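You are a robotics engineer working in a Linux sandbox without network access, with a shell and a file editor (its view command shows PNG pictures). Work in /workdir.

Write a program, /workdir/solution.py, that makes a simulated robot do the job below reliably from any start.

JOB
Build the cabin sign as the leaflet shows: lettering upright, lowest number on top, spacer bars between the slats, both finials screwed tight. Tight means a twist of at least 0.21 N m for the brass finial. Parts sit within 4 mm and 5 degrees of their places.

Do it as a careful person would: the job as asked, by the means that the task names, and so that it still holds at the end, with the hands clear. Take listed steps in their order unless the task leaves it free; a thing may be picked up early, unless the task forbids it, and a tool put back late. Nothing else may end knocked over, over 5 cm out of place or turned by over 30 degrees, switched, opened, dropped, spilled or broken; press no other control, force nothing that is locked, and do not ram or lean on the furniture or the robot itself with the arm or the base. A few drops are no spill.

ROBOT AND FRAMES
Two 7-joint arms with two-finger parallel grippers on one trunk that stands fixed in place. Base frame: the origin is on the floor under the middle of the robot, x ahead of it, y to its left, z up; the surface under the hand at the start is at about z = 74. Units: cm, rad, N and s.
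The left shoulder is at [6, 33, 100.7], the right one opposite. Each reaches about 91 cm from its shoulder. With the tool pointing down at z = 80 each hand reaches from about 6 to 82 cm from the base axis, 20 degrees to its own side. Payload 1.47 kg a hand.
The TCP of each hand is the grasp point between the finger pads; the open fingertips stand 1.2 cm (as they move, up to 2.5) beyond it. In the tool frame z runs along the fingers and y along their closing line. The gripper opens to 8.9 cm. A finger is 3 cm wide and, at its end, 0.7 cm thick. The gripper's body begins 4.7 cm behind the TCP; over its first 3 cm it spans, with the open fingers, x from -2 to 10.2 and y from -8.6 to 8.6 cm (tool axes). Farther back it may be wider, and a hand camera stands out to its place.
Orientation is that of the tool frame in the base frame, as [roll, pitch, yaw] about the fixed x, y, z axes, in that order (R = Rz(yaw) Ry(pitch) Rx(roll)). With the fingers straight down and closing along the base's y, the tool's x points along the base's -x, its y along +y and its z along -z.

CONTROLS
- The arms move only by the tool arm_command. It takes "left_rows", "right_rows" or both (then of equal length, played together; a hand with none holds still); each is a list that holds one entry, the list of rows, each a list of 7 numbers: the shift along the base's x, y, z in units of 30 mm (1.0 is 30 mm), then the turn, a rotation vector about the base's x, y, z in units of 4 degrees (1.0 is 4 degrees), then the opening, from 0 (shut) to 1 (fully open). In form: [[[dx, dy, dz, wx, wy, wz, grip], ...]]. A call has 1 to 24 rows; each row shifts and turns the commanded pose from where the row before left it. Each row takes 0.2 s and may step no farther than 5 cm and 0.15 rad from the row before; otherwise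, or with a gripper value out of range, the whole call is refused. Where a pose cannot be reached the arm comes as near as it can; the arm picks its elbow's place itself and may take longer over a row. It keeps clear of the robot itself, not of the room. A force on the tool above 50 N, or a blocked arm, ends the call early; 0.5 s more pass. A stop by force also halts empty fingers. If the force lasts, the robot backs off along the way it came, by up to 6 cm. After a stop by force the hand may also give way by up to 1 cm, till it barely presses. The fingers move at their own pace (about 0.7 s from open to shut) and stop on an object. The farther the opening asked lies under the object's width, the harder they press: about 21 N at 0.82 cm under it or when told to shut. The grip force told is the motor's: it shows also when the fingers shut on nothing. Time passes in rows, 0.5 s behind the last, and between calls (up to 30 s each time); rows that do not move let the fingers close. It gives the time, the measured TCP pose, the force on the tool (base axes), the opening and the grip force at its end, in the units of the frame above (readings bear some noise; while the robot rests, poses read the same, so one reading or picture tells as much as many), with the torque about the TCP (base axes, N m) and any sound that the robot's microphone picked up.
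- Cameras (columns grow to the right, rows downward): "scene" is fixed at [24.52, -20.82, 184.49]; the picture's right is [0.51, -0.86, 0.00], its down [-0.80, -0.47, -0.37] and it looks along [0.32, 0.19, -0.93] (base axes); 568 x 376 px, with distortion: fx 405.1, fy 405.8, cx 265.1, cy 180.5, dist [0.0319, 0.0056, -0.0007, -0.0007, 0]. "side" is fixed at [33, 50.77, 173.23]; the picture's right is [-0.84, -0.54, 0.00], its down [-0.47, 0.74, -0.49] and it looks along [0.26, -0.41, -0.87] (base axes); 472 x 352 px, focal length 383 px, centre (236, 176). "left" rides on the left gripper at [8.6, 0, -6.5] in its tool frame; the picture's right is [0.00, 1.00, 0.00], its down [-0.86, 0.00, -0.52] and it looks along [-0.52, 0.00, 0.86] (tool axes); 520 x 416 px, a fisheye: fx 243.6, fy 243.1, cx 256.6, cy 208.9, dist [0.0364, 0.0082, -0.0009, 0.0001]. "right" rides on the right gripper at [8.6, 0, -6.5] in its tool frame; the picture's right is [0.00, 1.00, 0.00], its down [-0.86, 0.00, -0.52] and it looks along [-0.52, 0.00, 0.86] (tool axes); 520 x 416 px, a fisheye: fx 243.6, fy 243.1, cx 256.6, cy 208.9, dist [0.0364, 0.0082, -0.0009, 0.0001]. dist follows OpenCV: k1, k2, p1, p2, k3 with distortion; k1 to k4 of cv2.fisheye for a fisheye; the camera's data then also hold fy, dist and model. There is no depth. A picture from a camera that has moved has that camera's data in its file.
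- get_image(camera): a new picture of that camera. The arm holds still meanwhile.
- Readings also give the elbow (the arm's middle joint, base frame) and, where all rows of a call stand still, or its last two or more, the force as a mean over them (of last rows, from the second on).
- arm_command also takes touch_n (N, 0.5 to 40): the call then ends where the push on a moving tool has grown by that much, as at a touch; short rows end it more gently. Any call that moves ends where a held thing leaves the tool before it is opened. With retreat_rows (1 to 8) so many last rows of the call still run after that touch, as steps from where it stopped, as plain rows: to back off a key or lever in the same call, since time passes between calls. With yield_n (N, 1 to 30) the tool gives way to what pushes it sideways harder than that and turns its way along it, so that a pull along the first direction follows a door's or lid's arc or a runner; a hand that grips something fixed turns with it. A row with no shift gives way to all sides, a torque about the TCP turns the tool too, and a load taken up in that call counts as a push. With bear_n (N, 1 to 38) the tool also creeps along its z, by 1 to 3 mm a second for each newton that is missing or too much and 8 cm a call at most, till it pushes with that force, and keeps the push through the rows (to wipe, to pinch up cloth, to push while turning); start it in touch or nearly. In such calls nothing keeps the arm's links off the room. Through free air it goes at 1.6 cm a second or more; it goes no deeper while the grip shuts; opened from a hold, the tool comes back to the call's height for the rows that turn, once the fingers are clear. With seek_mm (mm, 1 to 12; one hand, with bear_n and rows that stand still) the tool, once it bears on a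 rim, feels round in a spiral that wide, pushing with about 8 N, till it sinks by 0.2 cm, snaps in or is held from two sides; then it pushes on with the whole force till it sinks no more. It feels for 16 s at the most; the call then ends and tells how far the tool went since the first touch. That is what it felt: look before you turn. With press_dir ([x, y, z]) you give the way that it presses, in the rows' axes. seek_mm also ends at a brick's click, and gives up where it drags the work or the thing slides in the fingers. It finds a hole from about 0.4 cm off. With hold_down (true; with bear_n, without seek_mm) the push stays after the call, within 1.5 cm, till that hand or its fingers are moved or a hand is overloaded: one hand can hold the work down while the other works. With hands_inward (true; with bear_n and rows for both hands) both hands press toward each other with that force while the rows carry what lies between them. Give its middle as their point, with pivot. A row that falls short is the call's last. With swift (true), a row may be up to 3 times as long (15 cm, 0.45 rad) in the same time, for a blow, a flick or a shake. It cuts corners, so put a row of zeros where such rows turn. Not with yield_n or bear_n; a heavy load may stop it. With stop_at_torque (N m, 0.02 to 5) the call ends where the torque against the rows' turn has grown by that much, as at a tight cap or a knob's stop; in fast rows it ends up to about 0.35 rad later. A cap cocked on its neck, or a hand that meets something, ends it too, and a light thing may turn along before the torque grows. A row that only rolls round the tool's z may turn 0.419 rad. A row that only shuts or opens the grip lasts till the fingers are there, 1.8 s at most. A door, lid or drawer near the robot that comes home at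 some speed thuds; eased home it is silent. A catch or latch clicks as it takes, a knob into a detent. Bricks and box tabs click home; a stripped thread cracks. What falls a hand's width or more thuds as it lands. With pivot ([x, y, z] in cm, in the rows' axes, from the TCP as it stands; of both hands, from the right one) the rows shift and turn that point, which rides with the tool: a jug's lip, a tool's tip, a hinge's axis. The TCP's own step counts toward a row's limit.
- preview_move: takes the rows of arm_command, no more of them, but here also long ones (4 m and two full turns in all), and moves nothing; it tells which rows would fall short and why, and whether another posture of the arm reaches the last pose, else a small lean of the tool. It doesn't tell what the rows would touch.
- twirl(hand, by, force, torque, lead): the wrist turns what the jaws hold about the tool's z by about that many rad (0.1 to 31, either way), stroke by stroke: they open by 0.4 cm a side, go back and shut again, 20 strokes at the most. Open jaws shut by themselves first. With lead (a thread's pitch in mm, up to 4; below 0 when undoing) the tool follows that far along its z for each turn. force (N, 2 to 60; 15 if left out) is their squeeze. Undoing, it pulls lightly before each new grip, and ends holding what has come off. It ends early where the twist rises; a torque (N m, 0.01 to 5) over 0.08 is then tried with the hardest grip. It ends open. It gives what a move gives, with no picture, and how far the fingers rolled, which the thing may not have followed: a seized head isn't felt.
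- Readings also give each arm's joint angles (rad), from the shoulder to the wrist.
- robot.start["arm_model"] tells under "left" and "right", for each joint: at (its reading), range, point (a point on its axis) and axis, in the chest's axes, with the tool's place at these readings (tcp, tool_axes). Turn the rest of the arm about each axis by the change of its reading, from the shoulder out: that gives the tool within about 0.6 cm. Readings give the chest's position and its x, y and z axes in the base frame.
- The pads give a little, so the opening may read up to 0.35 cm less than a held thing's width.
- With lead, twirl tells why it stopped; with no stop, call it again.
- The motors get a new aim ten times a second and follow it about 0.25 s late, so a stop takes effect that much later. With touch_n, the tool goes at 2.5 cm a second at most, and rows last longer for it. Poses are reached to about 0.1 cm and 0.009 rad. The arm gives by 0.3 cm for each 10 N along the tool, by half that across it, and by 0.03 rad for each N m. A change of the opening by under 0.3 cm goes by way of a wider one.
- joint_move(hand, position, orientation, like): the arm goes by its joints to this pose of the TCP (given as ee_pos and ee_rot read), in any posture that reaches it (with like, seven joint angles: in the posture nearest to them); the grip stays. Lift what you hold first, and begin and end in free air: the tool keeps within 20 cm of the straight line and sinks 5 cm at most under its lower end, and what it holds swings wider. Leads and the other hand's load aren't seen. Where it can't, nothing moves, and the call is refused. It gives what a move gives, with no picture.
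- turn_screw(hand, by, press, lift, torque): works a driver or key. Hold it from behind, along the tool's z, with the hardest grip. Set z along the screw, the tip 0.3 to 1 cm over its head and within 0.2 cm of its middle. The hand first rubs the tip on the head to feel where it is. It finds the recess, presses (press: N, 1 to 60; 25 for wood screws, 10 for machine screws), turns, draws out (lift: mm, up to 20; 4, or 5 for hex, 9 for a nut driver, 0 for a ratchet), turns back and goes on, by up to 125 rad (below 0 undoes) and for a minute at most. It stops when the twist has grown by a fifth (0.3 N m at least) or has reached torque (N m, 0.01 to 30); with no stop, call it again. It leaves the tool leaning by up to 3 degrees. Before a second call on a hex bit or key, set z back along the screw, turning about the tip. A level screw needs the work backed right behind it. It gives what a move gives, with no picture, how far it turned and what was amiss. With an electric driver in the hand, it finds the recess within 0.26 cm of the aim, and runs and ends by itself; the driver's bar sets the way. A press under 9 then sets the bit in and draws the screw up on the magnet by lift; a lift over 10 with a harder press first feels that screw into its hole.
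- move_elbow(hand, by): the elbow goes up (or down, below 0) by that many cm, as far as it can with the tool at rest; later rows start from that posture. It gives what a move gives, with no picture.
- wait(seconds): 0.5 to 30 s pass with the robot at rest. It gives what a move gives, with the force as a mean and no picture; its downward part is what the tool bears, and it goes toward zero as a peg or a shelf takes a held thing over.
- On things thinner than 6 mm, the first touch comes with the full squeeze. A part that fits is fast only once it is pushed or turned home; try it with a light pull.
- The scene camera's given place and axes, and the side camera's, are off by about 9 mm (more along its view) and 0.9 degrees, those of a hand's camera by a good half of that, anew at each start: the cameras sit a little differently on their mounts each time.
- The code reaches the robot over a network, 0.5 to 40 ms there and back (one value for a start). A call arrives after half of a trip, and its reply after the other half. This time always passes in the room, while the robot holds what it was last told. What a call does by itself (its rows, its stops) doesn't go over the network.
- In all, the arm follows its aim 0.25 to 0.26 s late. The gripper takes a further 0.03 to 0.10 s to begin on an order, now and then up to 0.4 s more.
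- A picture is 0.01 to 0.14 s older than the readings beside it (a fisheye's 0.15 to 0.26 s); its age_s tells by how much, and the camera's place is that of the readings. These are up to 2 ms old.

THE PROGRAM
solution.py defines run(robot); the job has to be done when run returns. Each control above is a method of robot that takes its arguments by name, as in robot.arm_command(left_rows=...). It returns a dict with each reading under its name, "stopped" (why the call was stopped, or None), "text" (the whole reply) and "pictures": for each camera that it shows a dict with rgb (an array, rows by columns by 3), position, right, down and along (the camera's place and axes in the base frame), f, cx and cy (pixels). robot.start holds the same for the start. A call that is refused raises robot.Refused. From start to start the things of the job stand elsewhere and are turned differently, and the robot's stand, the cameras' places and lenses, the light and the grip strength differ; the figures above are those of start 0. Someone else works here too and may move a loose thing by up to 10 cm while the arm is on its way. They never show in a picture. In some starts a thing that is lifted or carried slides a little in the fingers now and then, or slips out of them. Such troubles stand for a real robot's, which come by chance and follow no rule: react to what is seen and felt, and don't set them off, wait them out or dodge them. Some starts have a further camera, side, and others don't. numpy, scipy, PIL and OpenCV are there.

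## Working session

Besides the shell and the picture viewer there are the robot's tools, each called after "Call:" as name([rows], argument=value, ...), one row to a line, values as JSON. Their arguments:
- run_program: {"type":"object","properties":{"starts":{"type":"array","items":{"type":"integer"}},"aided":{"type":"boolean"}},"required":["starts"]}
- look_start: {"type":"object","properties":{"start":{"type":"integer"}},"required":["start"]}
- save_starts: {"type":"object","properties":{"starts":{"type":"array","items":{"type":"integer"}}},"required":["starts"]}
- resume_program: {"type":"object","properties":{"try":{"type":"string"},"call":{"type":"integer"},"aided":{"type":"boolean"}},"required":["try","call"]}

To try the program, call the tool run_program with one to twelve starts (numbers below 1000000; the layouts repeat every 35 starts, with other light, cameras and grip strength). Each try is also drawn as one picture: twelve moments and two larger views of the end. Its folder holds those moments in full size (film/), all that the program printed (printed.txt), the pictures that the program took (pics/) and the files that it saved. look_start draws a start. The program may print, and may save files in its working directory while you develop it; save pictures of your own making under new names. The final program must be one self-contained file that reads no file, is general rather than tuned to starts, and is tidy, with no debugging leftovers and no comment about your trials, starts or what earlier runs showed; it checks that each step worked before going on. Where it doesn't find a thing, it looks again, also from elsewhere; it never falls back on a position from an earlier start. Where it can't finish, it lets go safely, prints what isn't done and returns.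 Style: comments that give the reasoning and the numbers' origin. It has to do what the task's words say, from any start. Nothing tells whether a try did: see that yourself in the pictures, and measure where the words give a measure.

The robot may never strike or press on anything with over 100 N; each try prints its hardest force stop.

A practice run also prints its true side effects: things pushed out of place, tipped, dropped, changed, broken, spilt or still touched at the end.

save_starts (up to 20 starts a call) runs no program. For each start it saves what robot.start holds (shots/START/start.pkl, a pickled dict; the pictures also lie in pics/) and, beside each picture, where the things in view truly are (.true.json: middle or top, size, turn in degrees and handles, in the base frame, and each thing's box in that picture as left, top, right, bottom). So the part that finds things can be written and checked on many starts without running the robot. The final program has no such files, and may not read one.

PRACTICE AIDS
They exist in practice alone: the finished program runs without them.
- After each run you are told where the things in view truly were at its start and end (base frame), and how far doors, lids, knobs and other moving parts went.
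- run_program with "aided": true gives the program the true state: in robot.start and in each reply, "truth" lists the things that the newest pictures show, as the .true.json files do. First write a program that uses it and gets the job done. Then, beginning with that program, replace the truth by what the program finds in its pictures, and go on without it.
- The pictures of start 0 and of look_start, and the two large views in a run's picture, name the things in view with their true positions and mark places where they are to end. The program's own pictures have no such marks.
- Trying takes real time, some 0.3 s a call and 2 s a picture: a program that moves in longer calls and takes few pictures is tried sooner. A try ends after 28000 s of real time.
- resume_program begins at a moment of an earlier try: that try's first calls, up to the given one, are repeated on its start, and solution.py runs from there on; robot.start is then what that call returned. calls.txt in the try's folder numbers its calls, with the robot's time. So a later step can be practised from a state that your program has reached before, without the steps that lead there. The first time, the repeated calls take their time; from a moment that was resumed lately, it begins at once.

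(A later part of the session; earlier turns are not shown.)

```bash
cd /workdir && cat src/e_cell.py src/f_view.py src/g_fit.py
```

```text
# --------------------------------------------------------------------------------------
# The work cell: what stands where, and how an arm gets about without touching it.
# --------------------------------------------------------------------------------------
# The bench's furniture in cm from the point midway between the two boards, a few cm larger
# than it measures, since the boards lie up to 2 cm off their usual spots.
TABLE_FRONT, TABLE_BACK, TABLE_HALF_WIDTH = -20.0, 58.0, 59.0
FURNITURE = [((TABLE_FRONT - 4, -63, TABLE_Z - 6), (62, 63, TABLE_Z)),  # table top
             ((31, -46, 104), (62, 14, 140)),  # wall shelf with its brackets and basket
             ((27, -75, 148), (62, 45, 190)),  # upper shelf
             ((57, -90, 60), (70, 90, 190)),  # wall
             ((-90, -100, 40), (12, -60, 190))]  # rack
# The plate that both arms stand on, and the pole between them, in the base frame.
ROBOT_BODY = [((-20, -48, 60), (15, 48, 76)), ((-12, -5, 74), (2, 5, 190))]


def pointing_down(point, yaw=0.0):
    return pose(point, axes(-Z, heading(yaw)))


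class Cell:
    def __init__(self, robot):
        self.robot = robot
        self.left, self.right = self.arms = [Arm(robot, "left"), Arm(robot, "right")]
        self.left.other, self.right.other = self.right, self.left
        self.things = []
        self.middle = None
        # Until the bench has been seen, keep above anything that may stand on it.
        self.room = [box_between(*ends) for ends in ROBOT_BODY]
        self.unseen = [box_between((18, -70, 60), (110, 75, TABLE_Z + 22.6))]

    def furnish(self, slat_board, spacer_board):
        """Places the furniture and the leaflet, once the boards' poses are known."""
        self.middle = (slat_board[:3, 3] + spacer_board[:3, 3]) / 2 * [1, 1, 0]
        del self.room[len(ROBOT_BODY):]
        self.room += [box_between(self.middle + low, self.middle + high) for low, high in FURNITURE]
        # The leaflet, 42 cm wide and 30 cm long, leans back by 29 degrees from a line 19 to
        # 22 cm behind the spacer board's middle.
        foot = pose(spacer_board[:3, 3] * [1, 1, 0] + [18.0, 0, TABLE_Z], rot(29 * DEG * Y))
        self.room.append((foot @ pose((4, 0, 14)), np.array([4, 24.5, 17.5])))

    def named(self, kind, built=None):
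        return [thing for thing in self.things if thing.kind == kind and built in (None, thing.built)]

    def besides(self, thing):
        return [other for other in self.things if other is not thing]

    def obstacles(self, without=(), extra=()):
        """Everything but the arms, the things in the hands and those named."""
        skip = [*without, self.left.held, self.right.held]
        boxes = [box for thing in self.things if thing not in skip for box in thing.boxes()]
        return Boxes(self.room + self.unseen + boxes + list(extra))

    @staticmethod
    def bulk(arm):
        return arm.boxes() + (arm.held.boxes() if arm.held else [])

    @staticmethod
    def way_is_free(arm, a, b, obstacles):
        """Checks the straight way in joint space. It has to keep 2 cm off things, less only
        near an end that is closer than that itself."""
        # No joint moves any point of hand or load faster than these radii.
        travel = np.abs(b - a) @ [70, 70, 35, 55, 35, 40, 17]
        postures = np.linspace(a, b, int(travel / 4) + 3)
        load = arm.load()
        first, last = arm.clearance(postures[[0, -1]], obstacles, arm.gap, load)
        gone = np.linspace(0, travel, len(postures))
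        needed = np.minimum(2.0, np.minimum(first + 0.04 * gone, last + 0.04 * gone[::-1]) - 0.3)
        order = sorted(range(1, len(postures) - 1), key=lambda k: (k % 8 != 4, k % 2))
        return all(arm.clearance(postures[k], obstacles, arm.gap, load)[0] >= needed[k]
                   for k in order)

    def route(self, arm, goal, obstacles):
        """Postures that lead to the posture goal: the shortest free path over a few raised
        and drawn-in versions of its ends (Dijkstra, checking edges only when they are due)."""
        nodes = [arm.q, goal]
        for q in (arm.q, goal, (arm.q + goal) / 2):
            T = arm.chain.forward(q)[0][0]
            inward = unit((arm.chain.shoulder + 30 * X - T[:3, 3]) * [1, 1, 0])
            moves = [up * Z + back * inward
                     for up, back in ((7, 0), (15, 0), (26, 0), (8, 8), (18, 10), (28, 16), (5, 20))]
            raised, good = arm.chain.solve([shifted(T, move) for move in moves], q)
            nodes += list(raised[good & (arm.chain.room(raised) > 0.03)])
            nodes.append(np.array([wrap(q[0] + q[2]) / 2, -0.5, 0, 1.9, 0, 1.7, q[6]]))
        roomy = arm.clearance(np.array(nodes), obstacles, arm.gap, arm.load()) > 2.0
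        roomy[:2] = True
        queue, done = [(0.0, [0])], set()
        while queue:
            cost, path = heapq.heappop(queue)
            here = path[-1]
            if here in done or (here and not self.way_is_free(arm, nodes[path[-2]], nodes[here],
                                                               obstacles)):
                continue
            if here == 1:
                return [nodes[k] for k in path[1:]]
            done.add(here)
            for k in np.flatnonzero(roomy):
                heapq.heappush(queue, (cost + 1 + norm(nodes[k] - nodes[here]), path + [k]))
        return None

    def travel(self, arm, goal, q, sweep=()):
        """Takes the tool to the pose goal in the posture q. The other arm is parked first if
        it is in the way of that, or of the postures in sweep that are to follow."""
        other = Boxes(self.bulk(arm.other))
        crowded = arm.clearance(np.array([q, *sweep]), other, arm.gap, arm.load()).min() < 1.5
        path = None if crowded else self.route(arm, q, self.obstacles(extra=self.bulk(arm.other)))
        if path is None and not arm.other.held:
            self.park(arm.other)
            path = self.route(arm, q, self.obstacles(extra=self.bulk(arm.other)))
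        if path is None:
            raise NoWay(f"no free way for the {arm.side} arm")
        self.follow(arm, path, goal)

    @staticmethod
    def follow(arm, path, goal):
        """joint_move refuses ways that stray 20 cm from the straight line or sag 5 cm, so
        legs that come near that are halved."""
        path = list(path)
        while path:
            tools = arm.chain.forward(np.linspace(arm.q, path[0], 9))[0]
            points = tools[:, :3, 3]
            strays = norm(points - np.linspace(points[0], points[-1], 9)).max()
            sags = min(points[0, 2], points[-1, 2]) - points[:, 2].min()
            if strays > 14 or sags > 3:
                path.insert(0, (arm.q + path[0]) / 2)
            else:
                q = path.pop(0)
                arm.swing(q, tools[-1] if path else goal)

    def park(self, arm):
        """Draws a hand back to its own side, high above the table."""
        obstacles = self.obstacles(extra=self.bulk(arm.other))
        side = np.sign(arm.chain.shoulder[1])
        for x, y in ((30, 48), (30, 42), (28, 36), (26, 31)):
            goal = pointing_down((x, side * y, 114))
            q = arm.chain.solve(goal)[0][0]
            if arm.clearance(q, obstacles, FULL_GAP, arm.load())[0] > 3:
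                if apart(arm.tool, goal)[0] < 1:
                    return
                path = self.route(arm, q, obstacles)
                if path:
                    return self.follow(arm, path, goal)
        raise NoWay(f"the {arm.side} arm cannot draw back")



# --------------------------------------------------------------------------------------
# The hand cameras and their pictures.
# --------------------------------------------------------------------------------------
MOUNT = pose((8.6, 0, -6.5), rot(-31.15 * DEG * Y) @ rot(90 * DEG * Z))  # as documented
# A pixel's warmth (R - B), hue (R - 2G + B) and brightness, on a logarithmic scale and less
# those of the grey table, hardly depend on the light or the camera. Each material is a mixture
# of normal distributions fitted to its pixels: share, means, deviations, correlations.
TONES = np.array([[1, 0, -1], [1, -2, 1], [1 / 3, 1 / 3, 1 / 3]], np.float32)
MATERIALS = [
    ("table", 0.03, (-0.038, -0.007, -0.192), (0.082, 0.016, 0.279), (0.56, -0.89, -0.51)),
    ("table", 0.05, (0.034, 0.003, -0.492), (0.032, 0.016, 0.212), (0.11, -0.54, 0.01)),
    ("table", 0.93, (-0.004, -0.001, -0.005), (0.018, 0.011, 0.089), (0.07, -0.11, -0.04)),
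    ("wood", 0.15, (0.465, 0.027, -0.788), (0.194, 0.034, 0.341), (-0.33, -0.62, -0.06)),
    ("wood", 0.64, (0.660, -0.011, -0.399), (0.098, 0.038, 0.133), (-0.88, -0.56, 0.46)),
    ("wood", 0.22, (0.371, 0.057, -0.155), (0.121, 0.019, 0.193), (-0.42, -0.78, 0.28)),
    ("board", 0.23, (0.273, 0.010, -0.999), (0.146, 0.036, 0.513), (-0.01, -0.82, -0.12)),
    ("board", 0.77, (0.349, 0.005, -0.694), (0.055, 0.023, 0.209), (-0.40, 0.06, -0.11)),
    ("pine", 1.00, (0.511, -0.093, -0.274), (0.090, 0.037, 0.300), (-0.75, -0.23, -0.12)),
    ("cream", 0.15, (0.204, -0.064, -0.304), (0.066, 0.034, 0.187), (-0.60, -0.58, 0.55)),
    ("cream", 0.85, (0.109, -0.036, 0.199), (0.060, 0.029, 0.110), (-0.71, 0.02, -0.15)),
    ("brass", 1.00, (1.142, -0.608, -0.798), (0.230, 0.132, 0.386), (-0.90, -0.82, 0.57)),
    ("red", 0.10, (0.896, 0.527, -1.599), (0.190, 0.192, 0.354), (0.77, 0.21, -0.10)),
    ("red", 0.90, (0.997, 0.759, -0.737), (0.257, 0.235, 0.216), (0.92, -0.82, -0.69)),
    ("green", 0.57, (0.054, -0.500, -0.973), (0.148, 0.212, 0.319), (0.63, -0.19, 0.51)),
    ("green", 0.43, (-0.218, -0.793, -0.792), (0.063, 0.114, 0.105), (0.86, 0.23, 0.44)),
    ("blue", 0.34, (-0.370, 0.112, -0.756), (0.166, 0.057, 0.430), (-0.42, 0.20, -0.32)),
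    ("blue", 0.66, (-0.830, 0.065, -0.706), (0.145, 0.057, 0.236), (0.83, 0.32, 0.56)),
    ("black", 0.32, (0.052, 0.016, -1.463), (0.109, 0.056, 0.217), (-0.51, 0.53, -0.52)),
    ("black", 0.68, (0.035, -0.013, -1.151), (0.043, 0.029, 0.216), (-0.12, -0.06, 0.38)),
]


def sample(image, uv):
    """The image's values at an array of pixel positions, 0 outside it."""
    flat = np.asarray(uv, np.float32).reshape(-1, 2)
    rows = np.resize(flat, (len(flat) // 512 + 1, 512, 2))  # remap takes no very long rows
    values = cv2.remap(image, rows, None, cv2.INTER_LINEAR)
    return values.reshape(-1, *image.shape[2:])[:len(flat)].reshape(uv.shape[:-1] + image.shape[2:])


class Camera:
    """A fisheye lens, and how far the camera really sits from its given place."""
    COARSE = 2  # pixels from one ray to the next, for maps that need no detail

    def __init__(self, picture):
        self.size = picture["rgb"].shape[1::-1]
        self.focal = np.array([picture["f"], picture["fy"]])
        self.centre = np.array([picture["cx"], picture["cy"]]) - 0.5  # pixel centres are whole
        self.dist = picture["dist"]
        self.fix = np.eye(4)
        grid = np.dstack(np.meshgrid(*(np.arange(0.5, n, self.COARSE) for n in self.size)))
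        plane, angles = (grid - self.centre) / self.focal, np.linspace(0, 1.5, 300)
        angle = np.interp(norm(plane), self.bent(angles), angles)
        self.rays = np.dstack([unit(plane) * np.sin(angle)[..., None], np.cos(angle)])
        # Beyond 60 degrees from its axis the lens shows black.
        self.lit = (angle < 1.04) & (grid > 2).all(2) & (grid < np.subtract(self.size, 3)).all(2)

    def bent(self, angle):
        k, square = self.dist, angle * angle
        return angle * (1 + square * (k[0] + square * (k[1] + square * (k[2] + square * k[3]))))

    def pixels(self, points):
        radius = np.sqrt(points[..., 0] ** 2 + points[..., 1] ** 2) + 1e-9
        scale = self.bent(np.minimum(np.arctan2(radius, points[..., 2]), 1.5)) / radius
        return points[..., :2] * scale[..., None] * self.focal + self.centre


class View:
    """A picture from one arm's camera, with where both hands were at that moment."""

    def __init__(self, arm, picture):
        self.camera = arm.camera
        turn = np.column_stack([picture["right"], picture["down"], picture["along"]])
        self.given = pose(picture["position"], rot(rotvec(turn)))
        arm.locate(self.given @ inv(MOUNT))
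        self.tools = {hand: hand.tool for hand in (arm, arm.other)}
        self.image = cv2.GaussianBlur(picture["rgb"].astype(np.float32), (0, 0), 0.6)
        # How far each ray gets before it meets the robot. The first nine boxes of a hand are
        # all that its own camera sees of it.
        parts = [(T, half + 0.25) for T, half in arm.boxes()[:9] + arm.other.boxes()]
        depth = np.where(self.camera.lit, self.depth(Boxes(parts)), 0)
        self.free = ndimage.minimum_filter(depth, 3).astype(np.float32)
        self.brightness = np.log(self.image.mean(2) + 12)
        self.chance = self.materials()

    @property
    def T(self):
        return self.given @ self.camera.fix

    @property
    def eye(self):
        return self.T[:3, 3]

    def depth(self, boxes):
        rays = self.camera.rays
        return boxes.meet(self.eye, rays.reshape(-1, 3) @ self.T[:3, :3].T).reshape(rays.shape[:2])

    def tones(self):
        """Warmth, hue and brightness of each pixel against those of the table near it."""
        tones = np.log(self.image + 12) @ TONES.T  # 12 grey levels drown the grain in the dark
        rays = self.camera.rays @ self.T[:3, :3].T
        spot = self.eye + rays * (TABLE_Z - self.eye[2]) / np.minimum(rays[..., 2:], -0.01)
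        few = cv2.resize(tones, self.free.shape[::-1])
        grey = (norm(few[..., :2]) < 0.24) & (few[..., 2] > np.log(50)) & (self.free > 200)
        table = grey & (np.abs(spot[..., 0] - 62) < 30) & (np.abs(spot[..., 1]) < 56)
        chosen = next(mask for mask in (table, grey, self.camera.lit) if mask.sum() > 500)
        usual = np.median(few[chosen], 0)
        off = few - usual
        # Paper, floor and deep shadows would mislead; daylight shifts the warmth, not the hue.
        plain = table & (np.abs(off) < [0.13, 0.03, 0.7]).all(2)
        sums = cv2.resize(np.dstack([off * plain[..., None], plain]), None, fx=1 / 4, fy=1 / 4,
                          interpolation=cv2.INTER_AREA)
        sums = cv2.GaussianBlur(sums, (0, 0), 4)
        return tones - usual - cv2.resize(sums[..., :3] / (sums[..., 3:] + 0.01), self.camera.size)

    def materials(self):
        """For each material, a map of the chance that a pixel shows it."""
        tones = self.tones()
        density = collections.defaultdict(float)
        for name, share, mean, deviation, (a, b, c) in MATERIALS:
            root = np.diag(deviation) @ np.linalg.cholesky([[1, a, b], [a, 1, c], [b, c, 1]])
            off = cv2.transform(tones, np.linalg.solve(root, np.c_[np.eye(3), np.negative(mean)]))
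            square = np.minimum(np.einsum("ijk,ijk->ij", off, off), 60)
            density[name] += np.float32(share / np.linalg.det(root)) * np.exp(-square / 2)
        total = sum(density.values()) + 0.5  # the remainder: none of these
        return {name: value / total for name, value in density.items()}

    def project(self, points):
        return self.camera.pixels(carry(inv(self.T), points))

    def sees(self, points):
        """Where points are in the picture, and which are in it and not behind the robot."""
        uv = self.project(points)
        return uv, sample(self.free, uv / Camera.COARSE) > norm(points - self.eye)

    def place_of(self, thing):
        return self.tools[thing.holder] @ thing.local if thing.holder else thing.local

    def boxes(self, things, grown=0.0):
        return Boxes([(T, half + grown) for thing in things
                      for T, half in thing.boxes(self.place_of(thing))])


# --------------------------------------------------------------------------------------
# Fitting known shapes to the edges in several pictures at once.
# --------------------------------------------------------------------------------------
class Trace:
    """The edges that one thing should show in one picture."""

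    def __init__(self, view, thing, others):
        self.view, self.thing = view, thing
        T = view.place_of(thing)
        points, along, out = thing.shape.outline(carry(inv(T), view.eye))
        uv, shown = view.sees(carry(T, points))
        run = (view.project(carry(T, points + 0.01 * along)) - uv) / 0.01
        shown &= norm(run) > 2  # pixels to the cm; less means that the edge is seen end on
        sights = carry(T, points + 0.05 * out) - view.eye
        shown[shown] = view.boxes([thing, *others]).meet(view.eye, sights[shown]) > 1
        self.points, out, self.uv, self.run = points[shown], out[shown], uv[shown], unit(run[shown])
        across = self.run[:, ::-1] * [1, -1]
        beside = carry(T, self.points + 0.3 * out)
        self.across = across * np.sign(((view.project(beside) - self.uv) * across).sum(1))[:, None]
        self.under = out @ T[2, :3] < -0.4
        self.at_end = np.abs(out @ thing.shape.long_axis) > 0.5
        # The rim: where the thing's own colour should end.
        colour = thing.shape.colour
        alike = [other for other in (thing, *others) if other.shape.colour == colour]
        own = Boxes([(pose(middle), half) for middle, half, c in thing.shape.boxes if c == colour])
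        self.rim = view.boxes(alike).meet(view.eye, beside - view.eye) > 9
        self.rim &= (own.distance(self.points) < 0.01) | bool(thing.shape.balls)

    def profile(self, image, steps):
        lines = self.uv[:, None] + np.asarray(steps)[:, None] * self.across[:, None]
        return sum(sample(image, lines + k * self.run[:, None]) for k in (-1, 0, 1)) / 3

    def agreement(self):
        """Per point, half for the thing's colour ending there and half for a crisp edge."""
        chance = self.profile(self.view.chance[self.thing.shape.colour], (-3, -1.8, 2, 3.5))
        self.match(2)
        crisp = self.weight * np.exp(-norm(self.found - self.uv) ** 2)
        ends = chance @ [0.5, 0.5, -0.5, -0.5]
        return np.where(self.under, ends, (ends + crisp) / 2)

    def match(self, reach):
        """Finds each point's edge within so many pixels across it: the steepest change of
        colour, preferably near, and on the rim preferably where the thing's colour ends."""
        steps = np.arange(-reach - 1, reach + 1.1, 0.5)
        colours = self.profile(self.view.image, steps)
        slope = ndimage.gaussian_filter1d(norm(colours[:, 2:] - colours[:, :-2]), 0.8, axis=1)
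        before, here, after, steps = slope[:, :-2], slope[:, 1:-1], slope[:, 2:], steps[2:-2]
        chance = self.view.chance[self.thing.shape.colour]
        ends = np.clip(self.profile(chance, steps - 2) - self.profile(chance, steps + 2), 0, 1)
        # Inner edges are too easily taken for wood grain until the pose is nearly right.
        trust = np.minimum(np.where(self.rim, 0.2, 0.5 if reach < 4 else 0.1)[:, None] + 1.2 * ends, 1)
        merit = (here > after) * (here >= before) * here * trust * np.exp(-(steps / reach) ** 2)
        best = np.arange(len(merit)), merit.argmax(1)
        a, b, c = before[best], here[best], after[best]
        offset = steps[best[1]] + np.clip((a - c) / np.minimum(a - 2 * b + c, -1e-6), -1, 1) / 4
        self.found = self.uv + offset[:, None] * self.across
        # Slopes under 2 grey levels a pixel are grain.
        self.weight = (merit[best] > 0) * np.clip((b - 2) / 10, 0, 1) * trust[best]
        # A lower edge is often lost in shade, and must not take the upper one's place then.
        off = self.found[:, None] - self.uv
        taken = ((np.abs((off * self.run).sum(2)) < 8) & (np.abs(self.run @ self.run.T) > 0.95)
                 & (np.abs((off * self.across).sum(2)) < np.abs(offset)[:, None] + 0.7) & ~self.under)
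        self.weight *= np.where(self.under, 0.5 * ~taken.any(1), 1)

    def equations(self):
        """The misses in pixels, and their slopes for small moves of thing and camera."""
        camera, M = self.view.camera, inv(self.view.T) @ self.view.place_of(self.thing)
        seen = carry(M, self.points)
        uv = camera.pixels(seen + 1e-3 * np.eye(4, 3)[:, None])
        slope = ((uv[:3] - uv[3]) * self.across).sum(2).T / 1e-3
        own = slope @ M[:3, :3]
        return (((self.found - uv[3]) * self.across).sum(1),
                np.hstack([own, np.cross(self.points, own), -slope, -np.cross(seen, slope)]))


def stiffness(thing):
    """How firmly a fit holds each of a thing's six freedoms at its value, in square pixels
    per square cm or rad. What rests level can only slide and turn on its support, and what is
    held between the pads (to 0.03 cm and 0.005 rad)."""
    if thing.holder:
        pinched = np.abs(thing.local[1, :3]) > 0.7
        return np.r_[1 + 1e3 * pinched, 30 + 4e4 * ~pinched]
    upright = np.abs(thing.T[2, :3]) > 0.7
    return np.r_[1 + 1e5 * upright * thing.level, 30 + 1e7 * ~upright * thing.level]


def fit(things, views, known, reaches, calibrate=False):
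    """Moves the things, and if asked the cameras on their mounts, until their edges lie on
    those in the pictures (Gauss-Newton with Cauchy weights, matching anew for each reach).
    Returns for each thing the uncertainty of its six freedoms."""
    cameras = list({view.camera: None for view in views}) if calibrate else []
    firm = np.concatenate([stiffness(thing) for thing in things] + [[3] * 3 + [1e4] * 3] * len(cameras))
    moved = np.zeros(len(firm))
    for reach in reaches:
        traces = [(k, Trace(view, thing, [other for other in known if other is not thing]))
                  for view in views for k, thing in enumerate(things)]
        traces = [(k, trace) for k, trace in traces if len(trace.uv)]
        for _, trace in traces:
            trace.match(reach)
        for tolerance in (reach / 2, reach / 3, reach / 4):
            H, b = np.diag(firm), -firm * moved
            for k, trace in traces:
                miss, slopes = trace.equations()
                weight = trace.weight / (1 + (miss / tolerance) ** 2)
                slots = 6 * k + np.arange(6)
                if calibrate:
                    slots = np.r_[slots, 6 * (len(things) + cameras.index(trace.view.camera)) + np.arange(6)]
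                slopes = slopes[:, :len(slots)]
                H[np.ix_(slots, slots)] += slopes.T @ (slopes * weight[:, None])
                b[slots] += slopes.T @ (weight * miss)
            step = np.linalg.solve(H, b)
            moved += step
            changes = [pose(s[:3], rot(s[3:])) for s in step.reshape(-1, 6)]
            for thing, change in zip(things, changes):
                thing.local = thing.local @ change
            for camera, change in zip(cameras, changes[len(things):]):
                camera.fix = camera.fix @ change
    return np.sqrt(np.diag(np.linalg.inv(H))).reshape(-1, 6)[:len(things)]


def rim_marks(thing, views, known):
    """The agreement of each of a thing's rim points in view, and which of them are at its ends."""
    traces = [Trace(view, thing, [other for other in known if other is not thing]) for view in views]
    return (np.concatenate([trace.agreement()[trace.rim] for trace in traces]),
            np.concatenate([trace.at_end[trace.rim] for trace in traces]))


def support(thing, views, known):
    """From 0 to 1: how much of a thing's rim the pictures show where it is believed to be."""
    marks, _ = rim_marks(thing, views, known)
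    return marks.sum() / (len(marks) + 8)  # a handful of points prove nothing
```

```bash
cd /workdir && cat src/h_find.py src/i_look.py
```

```text
# --------------------------------------------------------------------------------------
# Finding a thing from nothing: by its colour in several pictures, then by its edges.
# --------------------------------------------------------------------------------------
RANDOM = np.random.default_rng(0)
# A board is covered by what lies on it, so it is sought as all of these together.
COVERED = {"slat board": ("board", "pine", "red", "green", "blue"),
           "spacer board": ("board", "pine", "cream", "brass")}
HEAVY = ("plinth", *COVERED)  # these always lie flat on the table


class Hull:
    """Tells how likely points in space are inside something of a colour: such points have
    that colour in every picture. Pixels that show known things of the colour don't count."""

    def __init__(self, kind, views, known):
        colours = COVERED.get(kind, [SHAPES[kind].colour])
        alike = [thing for thing in known if kind in COVERED or thing.shape.colour in colours]
        self.views, self.maps = views, []
        for view in views:
            fresh = (view.free > 60) & (view.depth(view.boxes(alike, 0.3)) > 500)
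            fresh = cv2.resize(fresh.astype(np.float32), view.camera.size)
            chance = sum(view.chance[colour] for colour in colours)
            if kind in SLATS:  # with its cream lettering
                chance += view.chance["cream"] * np.minimum(4 * cv2.blur(chance, (15, 15)), 1)
            self.maps.append(np.dstack([fresh * chance, fresh]))

    def __call__(self, points):
        total = sum(sample(both, view.project(points)) for view, both in zip(self.views, self.maps))
        return (total[..., 0] / np.maximum(total[..., 1] + 0.2, 2)) ** 2

    def seeds(self, heights, allowed, radius):
        """Likely points on the rays of pixels of the colour, at these heights, but for those
        amid a patch wider than the radius."""
        points = []
        for view, both in zip(self.views, self.maps):
            rays = view.camera.rays @ view.T[:3, :3].T
            rays = rays[(cv2.resize(both[..., 0], view.free.shape[::-1]) > 0.5) & (rays[..., 2] < -0.2)]
            if len(rays):
                rays = RANDOM.choice(rays, len(heights))
                points += list(view.eye + rays * ((heights - view.eye[2]) / rays[:, 2])[:, None])
        points = np.reshape(points, (-1, 3))
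        points = points[allowed(points)]
        points = points[self(points) > 0.3]
        around = radius * np.array([heading(k * np.pi / 3) for k in range(6)])
        return points[self(points) - self(points[:, None] + around).mean(1) > 0.25]


def probes(kind):
    """For a thing lying along x: points inside it, beside it and beyond its ends."""
    length, width = np.sort(SHAPES[kind].half)[:0:-1]
    if kind in SLATS:
        width = 1.2  # between standing and lying flat
    xs = np.linspace(-1, 1, 11) * max(length - 0.5, 0.5)
    rows = np.linspace(-1, 1, 3) * (width - 0.8) if width > 1.5 else [0]
    return (np.array([(x, y, 0) for x in xs for y in rows]),
            np.array([(x, side * (width + 1.3), 0) for x in xs[1::2] for side in (-1, 1)]),
            np.array([(end * (length + 1.2), y, 0) for end in (-1, 1) for y in rows]))


def candidates(kind, hull, allowed, count):
    """The best few places for a thing, as poses with x along it: lines through pairs of
    likely points, bred for a few generations."""
    flat = kind in HEAVY
    half = np.sort(SHAPES[kind].half)
    lowest = TABLE_Z + half[0]
    seeds = hull.seeds(lowest + (0 if flat else 22) * RANDOM.random(2500) ** 3, allowed, half[1] + 3)
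    if len(seeds) < 2:
        return []
    a, b = RANDOM.choice(seeds, 80000), RANDOM.choice(seeds, 80000)
    fitting = np.flatnonzero((norm(a - b) > 0.8 * half[2]) & (norm(a - b) < 2 * half[2]))[:2500]
    lines = np.stack([(a + b) / 2, unit(a - b)], 1)[fitting]
    inside, beside, beyond = probes(kind)
    spots = np.vstack([inside, beside, beyond])
    worth = np.concatenate([np.full(len(group), share / len(group))
                            for group, share in ((inside, 1), (beside, -0.8), (beyond, -0.25))])
    for spread in (1.5, 1.2, 0.9, 0.6, 0.4, 0.25, 0.15, 0):
        middle, along = lines[:, None, 0], lines[:, None, 1]
        across = unit(np.cross(Z + 0.01 * X, along))
        score = hull(middle + spots[:, :1] * along + spots[:, 1:2] * across) @ worth
        score -= np.maximum(lowest - 0.3 - middle[:, 0, 2] + half[2] * np.abs(along[:, 0, 2]), 0)
        best = []
        while len(best) < (3 * count if spread > 0.5 else count) and score.max(initial=-1) > 0.1:
            best.append(lines[score.argmax()])
            off = lines[:, 0] - best[-1][0]
            score[(norm(np.cross(off, best[-1][1])) < half[1] + 0.7) & (norm(off) < half[2] / 2 + 2)
                  & (half[2] * norm(np.cross(lines[:, 1], best[-1][1])) < 4)] = -1
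        if not best or not spread:
            return [pose(middle, axes(np.cross(along, np.cross(Z + 0.01 * X, along)), along))
                    for middle, along in best]
        noise = RANDOM.normal(0, spread, (len(best), 30, 2, 3)) * [1, 1, 0 if flat else 0.7]
        noise[:, 0], noise[:, :, 1] = 0, noise[:, :, 1] / half[2]
        noise *= RANDOM.random((len(best), 30, 2, 1))
        lines = np.array(best)[:, None] + noise
        lines[:, 1:, 0] += lines[:, 1:, 1] * RANDOM.normal(0, spread, (len(best), 29, 1))
        lines = lines.reshape(-1, 2, 3)
        lines[:, 1] = unit(lines[:, 1])


def attitudes(kind, T):
    """The ways in which a thing may lie along a candidate's line."""
    def turned(*vectors):
        return [T @ pose(turn=rot(np.multiply(vector, DEG))) for vector in vectors]

    if kind == "post":
        return [U @ pose(end * 0.5 * X, rot(end * 90 * DEG * Y))
                for U in turned(0 * X, 30 * X, 60 * X) for end in (-1, 1)]
    if kind == "finial":
        return [pose(T[:3, 3])] + [pose(T[:3, 3], axes(heading(k * np.pi / 4), Z)) for k in range(8)]
    if kind in SLATS:
        return turned(0 * X, 90 * X, 60 * X, 120 * X)
    return turned(*{"plinth": [0 * X], "spacer": [0 * X], "rail": [0 * X, 25 * X, -25 * X, 90 * X]}
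                  .get(kind, [0 * Z, 180 * Z]))


def colouring(thing, views):
    """How well the tops of a board's pine pieces have their colour."""
    spots = carry(thing.T, [middle + half * (0, y, 1) for middle, half, _ in thing.shape.boxes[1:]
                            for y in np.linspace(-0.9, 0.9, 13)])
    return np.mean([sample(view.chance["pine"], view.project(spots)) for view in views])


def best_views(T, views, count=4):
    spots = carry(T, 6 * CORNERS)
    return sorted(views, key=lambda view: -view.sees(spots)[1].mean() / norm(view.eye - T[:3, 3]))[:count]


def footing(thing, known):
    """The gap between a thing and what is nearest to it; below 0 it has sunk in."""
    points = thing.skin(step=0.6)
    boxes = Boxes([box for other in known for box in other.boxes()])
    return min(points[:, 2].min() - TABLE_Z, boxes.distance(points).min())


def laid_level(thing, known):
    """A copy of a thing that rests level on the nearest surface that can bear it, or None."""
    R = thing.T[:3, :3]
    k = np.abs(R[2]).argmax()
    tilt = np.cross(R[:, k] * np.sign(R[2, k]), Z)
    if norm(tilt) > 0.45 or (thing.kind == "finial" and R[2, 2] < 0.7):
        return None
    copy = Thing(thing.kind, pose(thing.T[:3, 3], rot(unit(tilt) * np.arcsin(norm(tilt))) @ R))
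    copy.level, start, bottom = True, copy.T, copy.skin()[:, 2].min()
    tops = {round(T[2, 3] + np.abs(T[2, :3]) @ half, 2) for other in known
            for T, half in other.boxes() if other.level and thing.kind not in HEAVY}
    for top in sorted({TABLE_Z, *tops}, key=lambda z: abs(z - bottom)):
        copy.local = shifted(start, (top - bottom) * Z)
        if thing.kind in HEAVY or (abs(top - bottom) < 1.5 and abs(footing(copy, known)) < 0.2):
            return copy
    return None


def trial(kind, T, views, known):
    """Fits a thing from a first guess, freely and resting level. Returns the better outcome:
    its merit and the thing."""
    thing, outcomes = Thing(kind, T), []
    if kind not in HEAVY:
        fit([thing], views, known, (7, 4, 2.5))
        gap = footing(thing, known)
        # Things neither sink nor hover, and seldom lean.
        doubt = 0.08 + 0.5 * max(-0.3 - gap, 0) + 0.1 * np.clip(gap - 0.3, 0, 1)
        outcomes.append((support(thing, views, known) - doubt, thing))
    thing = laid_level(thing, known)
    if thing:
        fit([thing], views, known, (7, 4, 2.5) if kind in HEAVY else (4, 2.5))
        pine = colouring(thing, views) / 2 if kind in COVERED else 0
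        outcomes.append((support(thing, views, known) + pine, thing))
    return max(outcomes, key=operator.itemgetter(0))


def find(kind, views, known, allowed, least=0.3):
    """The best supported thing of a kind among the places allowed, or None."""
    tried = [(least, None)]
    for T in candidates(kind, Hull(kind, views, known), allowed, 4):
        tried += [trial(kind, U, best_views(T, views), known) for U in attitudes(kind, T)]
        merit, thing = max(tried, key=operator.itemgetter(0))
        if merit > 0.6:
            break
    # A fit may have caught on a wrong edge; it is shaken a few times unless it is plainly right.
    for _ in range(14):
        merit, thing = max(tried, key=operator.itemgetter(0))
        if thing is None or merit > 0.72:
            break
        half = thing.shape.half
        shake = RANDOM.normal(0, np.r_[0.4 + 0.1 * half, 1.0 / norm(half * (1 - np.eye(3)))])
        shake *= stiffness(thing) < 1e3
        tried.append(trial(kind, thing.T @ pose(shake[:3], rot(shake[3:])), best_views(thing.T, views), known))
    DEBUG.append((kind, np.round([m for m, _ in tried], 2)))
    return max(tried, key=operator.itemgetter(0))[1]


def face_samples(view, thing, points, normal, known, image):
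    """An image's values at points on one face of a thing, and for each a weight: 0 where it is
    hidden, and the more the more squarely and closely the face is seen."""
    T = view.place_of(thing)
    spots = carry(T, points + 0.05 * normal).reshape(-1, 3)
    uv, shown = view.sees(spots)
    shown &= view.boxes({thing, *known}).meet(view.eye, spots - view.eye) > 1
    facing = np.maximum(unit(view.eye - spots) @ T[:3, :3] @ normal - 0.3, 0)
    weight = shown * facing * 40 / np.maximum(norm(view.eye - spots), 20)
    return sample(image, uv).reshape(points.shape[:-1]), weight.reshape(points.shape[:-1])


def groove_signs(post, views, known):
    """For the post's four faces: how much darker the middle strip is than the two beside it
    (as a logarithm), and how well the face has been seen."""
    darker, seen = np.zeros(4), np.zeros(4)
    strips = np.array([-1.3, -1.0, -0.45, -0.15, 0.15, 0.45, 1.0, 1.3])
    points = np.array([[(POST_WIDTH / 2, y, z) for y in strips] for z in np.linspace(-8, 8, 17)])
    for view, k in itertools.product(views, range(4)):
        turn = rot(k * 90 * DEG * Z)
        light, weight = face_samples(view, post, points @ turn.T, turn[:, 0], known, view.brightness)
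        weight = weight.min(1) / len(points)
        darker[k] += weight @ (np.minimum(light[:, :2].mean(1), light[:, 6:].mean(1)) - light[:, 2:6].mean(1))
        seen[k] += weight.sum()
    return darker / (seen + 0.01), seen


def text_sense(slat, views, known):
    """Above 0 if the lettering is upright in the slat's frame, below 0 if it is upside down:
    how much lighter the face is where only the one way has ink than where only the other has."""
    def ink(x):
        return ((NUMBER_FROM < x) & (x < NUMBER_TO)) | ((NAME_FROM < x) & (x < SLATS[slat.kind][1]))

    xs = np.linspace(-9, 9, 121)
    xs = xs[ink(xs) & ~ink(-xs)]
    points = np.array([(x, -SLAT[1] / 2, z) for x in xs for z in np.linspace(-0.6, 0.9, 6)])
    lighter = seen = 0.0
    for view, side in itertools.product(views, (1, -1)):
        both = np.array([points, points * [-1, 1, 1]]) * [side, side, 1]
        light, weight = face_samples(view, slat, both, -side * Y, known, view.brightness)
        lighter += weight.min(0) @ (light[0] - light[1]) / len(points)
        seen += weight.min(0).mean()
    return lighter / (seen + 0.05)


def orient(thing, views, known):
    """Settles what an outline leaves open: a post's grooved face and a slat's upper edge.
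    Returns whether the pictures show it. Grooves measure 0.14 or more, plain faces under 0.03."""
    if thing.kind == "post":
        darker, seen = groove_signs(thing, views, known)
        evidence = (darker - 0.08) * np.minimum(seen, 0.2) + [1e-4, 0, 0, 0]
        thing.local = thing.local @ pose(turn=rot(evidence.argmax() * 90 * DEG * Z))
        return evidence.max() > 0.008 or (evidence < -0.008).sum() == 3
    if thing.kind in SLATS:
        sense = text_sense(thing, views, known)
        if sense < -0.05:
            thing.local = thing.local @ pose(turn=rot(np.pi * X))
        return abs(sense) > 0.05
    return True


def track(thing, views, known):
    """Fits a thing anew from where it is believed to be. Returns whether it is there."""
    def refit(T, reaches):
        thing.local = T
        fit([thing], views, known, reaches)
        marks, at_end = rim_marks(thing, views, known)
        return marks.sum() / (len(marks) + 8), thing.local, marks[at_end].sum() / (at_end.sum() + 1)

    def slid(T):
        thing.local = T
        return support(thing, views, known)

    before = thing.local
    tried = [refit(before, (4, 2.5, 1.5))]
    if tried[0][0] < 0.65:
        tried.append(refit(before, (14, 9, 5, 2.5, 1.5)))
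    merit, best, ends = max(tried, key=operator.itemgetter(0))
    if ends < 0.4 and not thing.built and thing.kind != "finial":
        # The sides of a bar fit just as well when it has been moved along its length.
        slides = [best @ pose(s * thing.shape.long_axis) for s in np.linspace(-10, 10, 41)]
        tried.append(refit(max(slides, key=slid), (6, 3, 1.5)))
        merit, best, _ = max(tried, key=operator.itemgetter(0))
    DEBUG.append(("track", thing.kind, [(round(float(m), 2), round(float(e), 2)) for m, _, e in tried], np.round(apart(before, best), 3)))
    thing.local = best if merit > 0.33 else before
    return merit > 0.33


# --------------------------------------------------------------------------------------
# Taking the cameras to where they can see.
# --------------------------------------------------------------------------------------
KIT = ["slat board", "spacer board", "plinth", "red", "green", "blue", "finial", "finial",
       "spacer", "spacer", "spacer", "rail", "post", "post", "black"]  # the easiest to tell first
# Views of the bench from 40 cm above it: the camera's x and y, its lean, and the picture's up.
# A camera sees 46 cm ahead and 60 cm to either side from there; three headings for each camera
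# tell its mount's error from the things' places. The first views are placed from the robot's
# base, the others from the point between the boards.
FIRST_VIEWS = {"left": [((52, 22), (0, 0), 0), ((44, 30), (0, 0), -25)],
               "right": [((52, -20), (0, 0), 0), ((44, -30), (0, 0), 25)]}
BENCH_VIEWS = {"left": [((4, 2), (0.1, 0), -15), ((-4, 12), (0, 0.15), -75),
                        ((-2, 22), (0, 0), 80), ((-4, 42), (0, -0.1), -10)],
               "right": [((10, -16), (0.1, 0.1), 15), ((-4, -28), (0, 0), -80),
                         ((-4, -48), (0, 0.1), 80), ((-2, -50), (0.1, 0), 0)]}


class Lookout(Cell):
    def look(self, arm):
        arm.settle()
        return View(arm, self.robot.get_image(camera=arm.side)["pictures"][arm.side])

    def tour(self, stations, origin):
        """Pictures from those of the stations that a free hand can get to."""
        views = []
        for arm in self.arms:
            for place, lean, up in stations[arm.side] * (not arm.held):
                along = np.r_[lean, -1]
                camera = pose(origin + (*place, TABLE_Z + 40), axes(along, np.cross(along, heading(up * DEG))))
                goal = camera @ inv(MOUNT)
                q, good = arm.chain.solve(goal)
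                if good[0] and arm.chain.room(q)[0] > 0.05 and arm.clearance(q, self.obstacles(), FULL_GAP)[0] > 1:
                    with contextlib.suppress(NoWay):
                        self.travel(arm, goal, q[0])
                        arm.fingers(FULL_GAP)
                        views.append(self.look(arm))
        return views

    def aim_camera(self, arm, spots, distance, wish, keep_off=()):
        """Takes a camera to where it sees the spots from about this distance. wish gives the
        cost of each direction from the spots to the camera."""
        middle = np.mean(spots, 0)
        bearing, rise, far, roll = np.reshape(np.meshgrid(
            np.arange(0, 360, 20) * DEG, np.array([25, 40, 55, 72]) * DEG, [1, 1.25, 1.6],
            np.arange(0, 360, 45) * DEG), (4, -1))
        out = np.c_[np.cos(bearing) * np.cos(rise), np.sin(bearing) * np.cos(rise), np.sin(rise)]
        cameras = np.tile(np.eye(4), (len(out), 1, 1))
        cameras[:, :3, 3] = middle + distance * far[:, None] * out
        # Tipped by 15 degrees, so that the spots show above the camera's own fingers.
        cameras[:, :3, :3] = Rotation.from_euler("ZYZ", np.c_[bearing, -np.pi / 2 - rise, roll]
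                                                 ).as_matrix() @ rot(-15 * DEG * X)
        rays = unit((spots - cameras[:, None, :3, 3]) @ cameras[:, :3, :3])
        framed = (rays[..., 2] > 0.6) & (rays[..., 1] > -0.68) & (rays[..., 1] < 0.16)
        goals = cameras @ inv(MOUNT)
        q, good = arm.chain.solve(goals)
        cost = wish(out) + 1.5 * far - 6 * framed.mean(1) + 0.12 * norm(q - arm.q)
        good &= arm.chain.room(q) > 0.1
        obstacles = self.obstacles(extra=[*self.bulk(arm.other), *keep_off])
        robot, choices = Boxes(arm.other.boxes()), []
        for k in sorted(np.flatnonzero(good), key=cost.item):
            if len(choices) < 25 and arm.clearance(q[k], obstacles, FULL_GAP, arm.load())[0] > 2.2:
                eye = cameras[k, :3, 3]
                choices.append((cost[k] + 6 * np.mean(robot.meet(eye, spots - eye) < 1), k))
        for _, k in sorted(choices)[:6]:
            path = self.route(arm, q[k], self.obstacles(extra=self.bulk(arm.other)))
            if path:
                self.follow(arm, path, goals[k])
                return arm.fingers(FULL_GAP)
        raise NoWay(f"the {arm.side} camera cannot get a view")

    def circle(self, spots, distance, count):
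        """Pictures of some spots from different sides, by the free hands, the nearer first."""
        middle, views = np.mean(spots, 0), []

        def wish(out):
            alike = [out @ unit(view.eye - middle) for view in views]
            return 4 * np.max([np.zeros(len(out)), *alike], 0) + 3 * np.abs(out[:, 2] - 0.8)

        free = sorted((arm for arm in self.arms if not arm.held), key=lambda arm: norm(arm.chain.shoulder - middle))
        for arm in free:
            with contextlib.suppress(NoWay):
                if len(views) < count and not arm.other.held and norm(arm.other.tool[:3, 3] - middle) < 45:
                    self.park(arm.other)
                while len(views) < count:
                    self.aim_camera(arm, spots, distance, wish)
                    views.append(self.look(arm))
        if not views:
            raise Trouble("no camera can get a view")
        return views

    def on_bench(self, points):
        """Where things are sought: over the table and a hand's width beyond its front."""
        x, y, _ = (points - self.middle).T
        return ((x > TABLE_FRONT - 8) & (x < TABLE_BACK - 8) & (np.abs(y) < TABLE_HALF_WIDTH + 5)
                & (Boxes(self.room).distance(points) > -0.5))

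    def survey(self):
        """Finds the whole kit, and with it how the cameras sit on their mounts."""
        def ahead(points):
            return (np.abs(points[:, 0] - 52) < 34) & (np.abs(points[:, 1]) < 65)

        def heavy_things(views):
            # Until the cameras are known, edges are some pixels off, so any merit will do.
            found = []
            for kind in KIT[:3]:
                found.append(find(kind, views, found, ahead, least=-1))
                if not found[-1]:
                    raise Trouble(f"the {kind} is nowhere to be seen")
            return found

        for arm in self.arms:
            if arm.tool[2, 3] < TABLE_Z + 32:
                arm.glide(shifted(arm.tool, (TABLE_Z + 33 - arm.tool[2, 3]) * Z))
        views = self.tour(FIRST_VIEWS, RANDOM.normal(0, 1, 3))
        self.furnish(*(board.T for board in heavy_things(views)[:2]))
        views += self.tour(BENCH_VIEWS, self.middle)
        heavy = heavy_things(views)
        fit(heavy, views, heavy, (12, 9, 6, 4, 3, 2), calibrate=True)
        self.things, missing = [], []
        for kind in KIT:
            thing = find(kind, views, self.things, self.on_bench)
            self.things += [thing] * bool(thing)
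            missing += [Thing(kind, pose(self.middle))] * (not thing)
        fit(self.things, views, self.things, (3, 2), calibrate=True)
        # What was found early may have been misled by things found since.
        for thing in self.things:
            near = best_views(thing.T, views)
            if support(thing, near, self.things) < 0.6:
                merit, _ = trial(thing.kind, thing.T, near, self.besides(thing))
                self.refind(thing, views, merit)
        for thing in self.things:
            thing.sure = orient(thing, views, self.things) and thing.level
        fit(self.things, views, self.things, (3, 2, 1.5), calibrate=True)
        self.things += missing
        for thing in missing:
            self.seek(thing)
        self.furnish(self.named("slat board")[0].T, self.named("spacer board")[0].T)
        self.unseen = []

    def refind(self, thing, views, least=0.35):
        found = find(thing.kind, views, self.besides(thing), self.on_bench, least)
        if found:
            thing.local, thing.level = found.T, found.level
            thing.sure = orient(thing, views, self.things)
        return bool(found)

    def review(self, views, wanted):
        """Brings all that the pictures show up to date. Returns whether the thing wanted was seen."""
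        shown = [thing for thing in self.things if not thing.holder and (thing is wanted or sum(
            view.sees(thing.skin())[1].mean() > 0.85 and norm(view.eye - thing.T[:3, 3]) < 55 for view in views) > 1)]
        lost = [thing for thing in shown if not track(thing, best_views(thing.T, views), self.things)]
        return wanted not in [thing for thing in lost if not self.refind(thing, views)]

    def seek(self, thing):
        """Looks for a thing around where it was last, then all over the bench."""
        ring = [thing.T[:3, 3] * [1, 1, 0] + TABLE_Z * Z + 15 * heading(k * np.pi / 3) for k in range(6)]
        views = self.circle(np.array(ring), 40, 3)
        if not self.review(views, thing):
            views += self.tour(FIRST_VIEWS, np.zeros(3)) + self.tour(BENCH_VIEWS, self.middle)
            if not self.review(views, thing):
                raise Trouble(f"the {thing} is nowhere to be seen")

    def study(self, thing):
        """A closer look at a thing that leans, or whose groove or lettering has not been seen."""
        views = self.circle(carry(thing.T, CORNERS * thing.shape.half), 27, 3)
        merit, _ = trial(thing.kind, thing.T, views, self.besides(thing))
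        if not self.refind(thing, views, max(merit + 0.03, 0.35)) and not track(thing, views, self.things):
            return self.seek(thing)
        orient(thing, views, self.things)
        thing.sure = True
```

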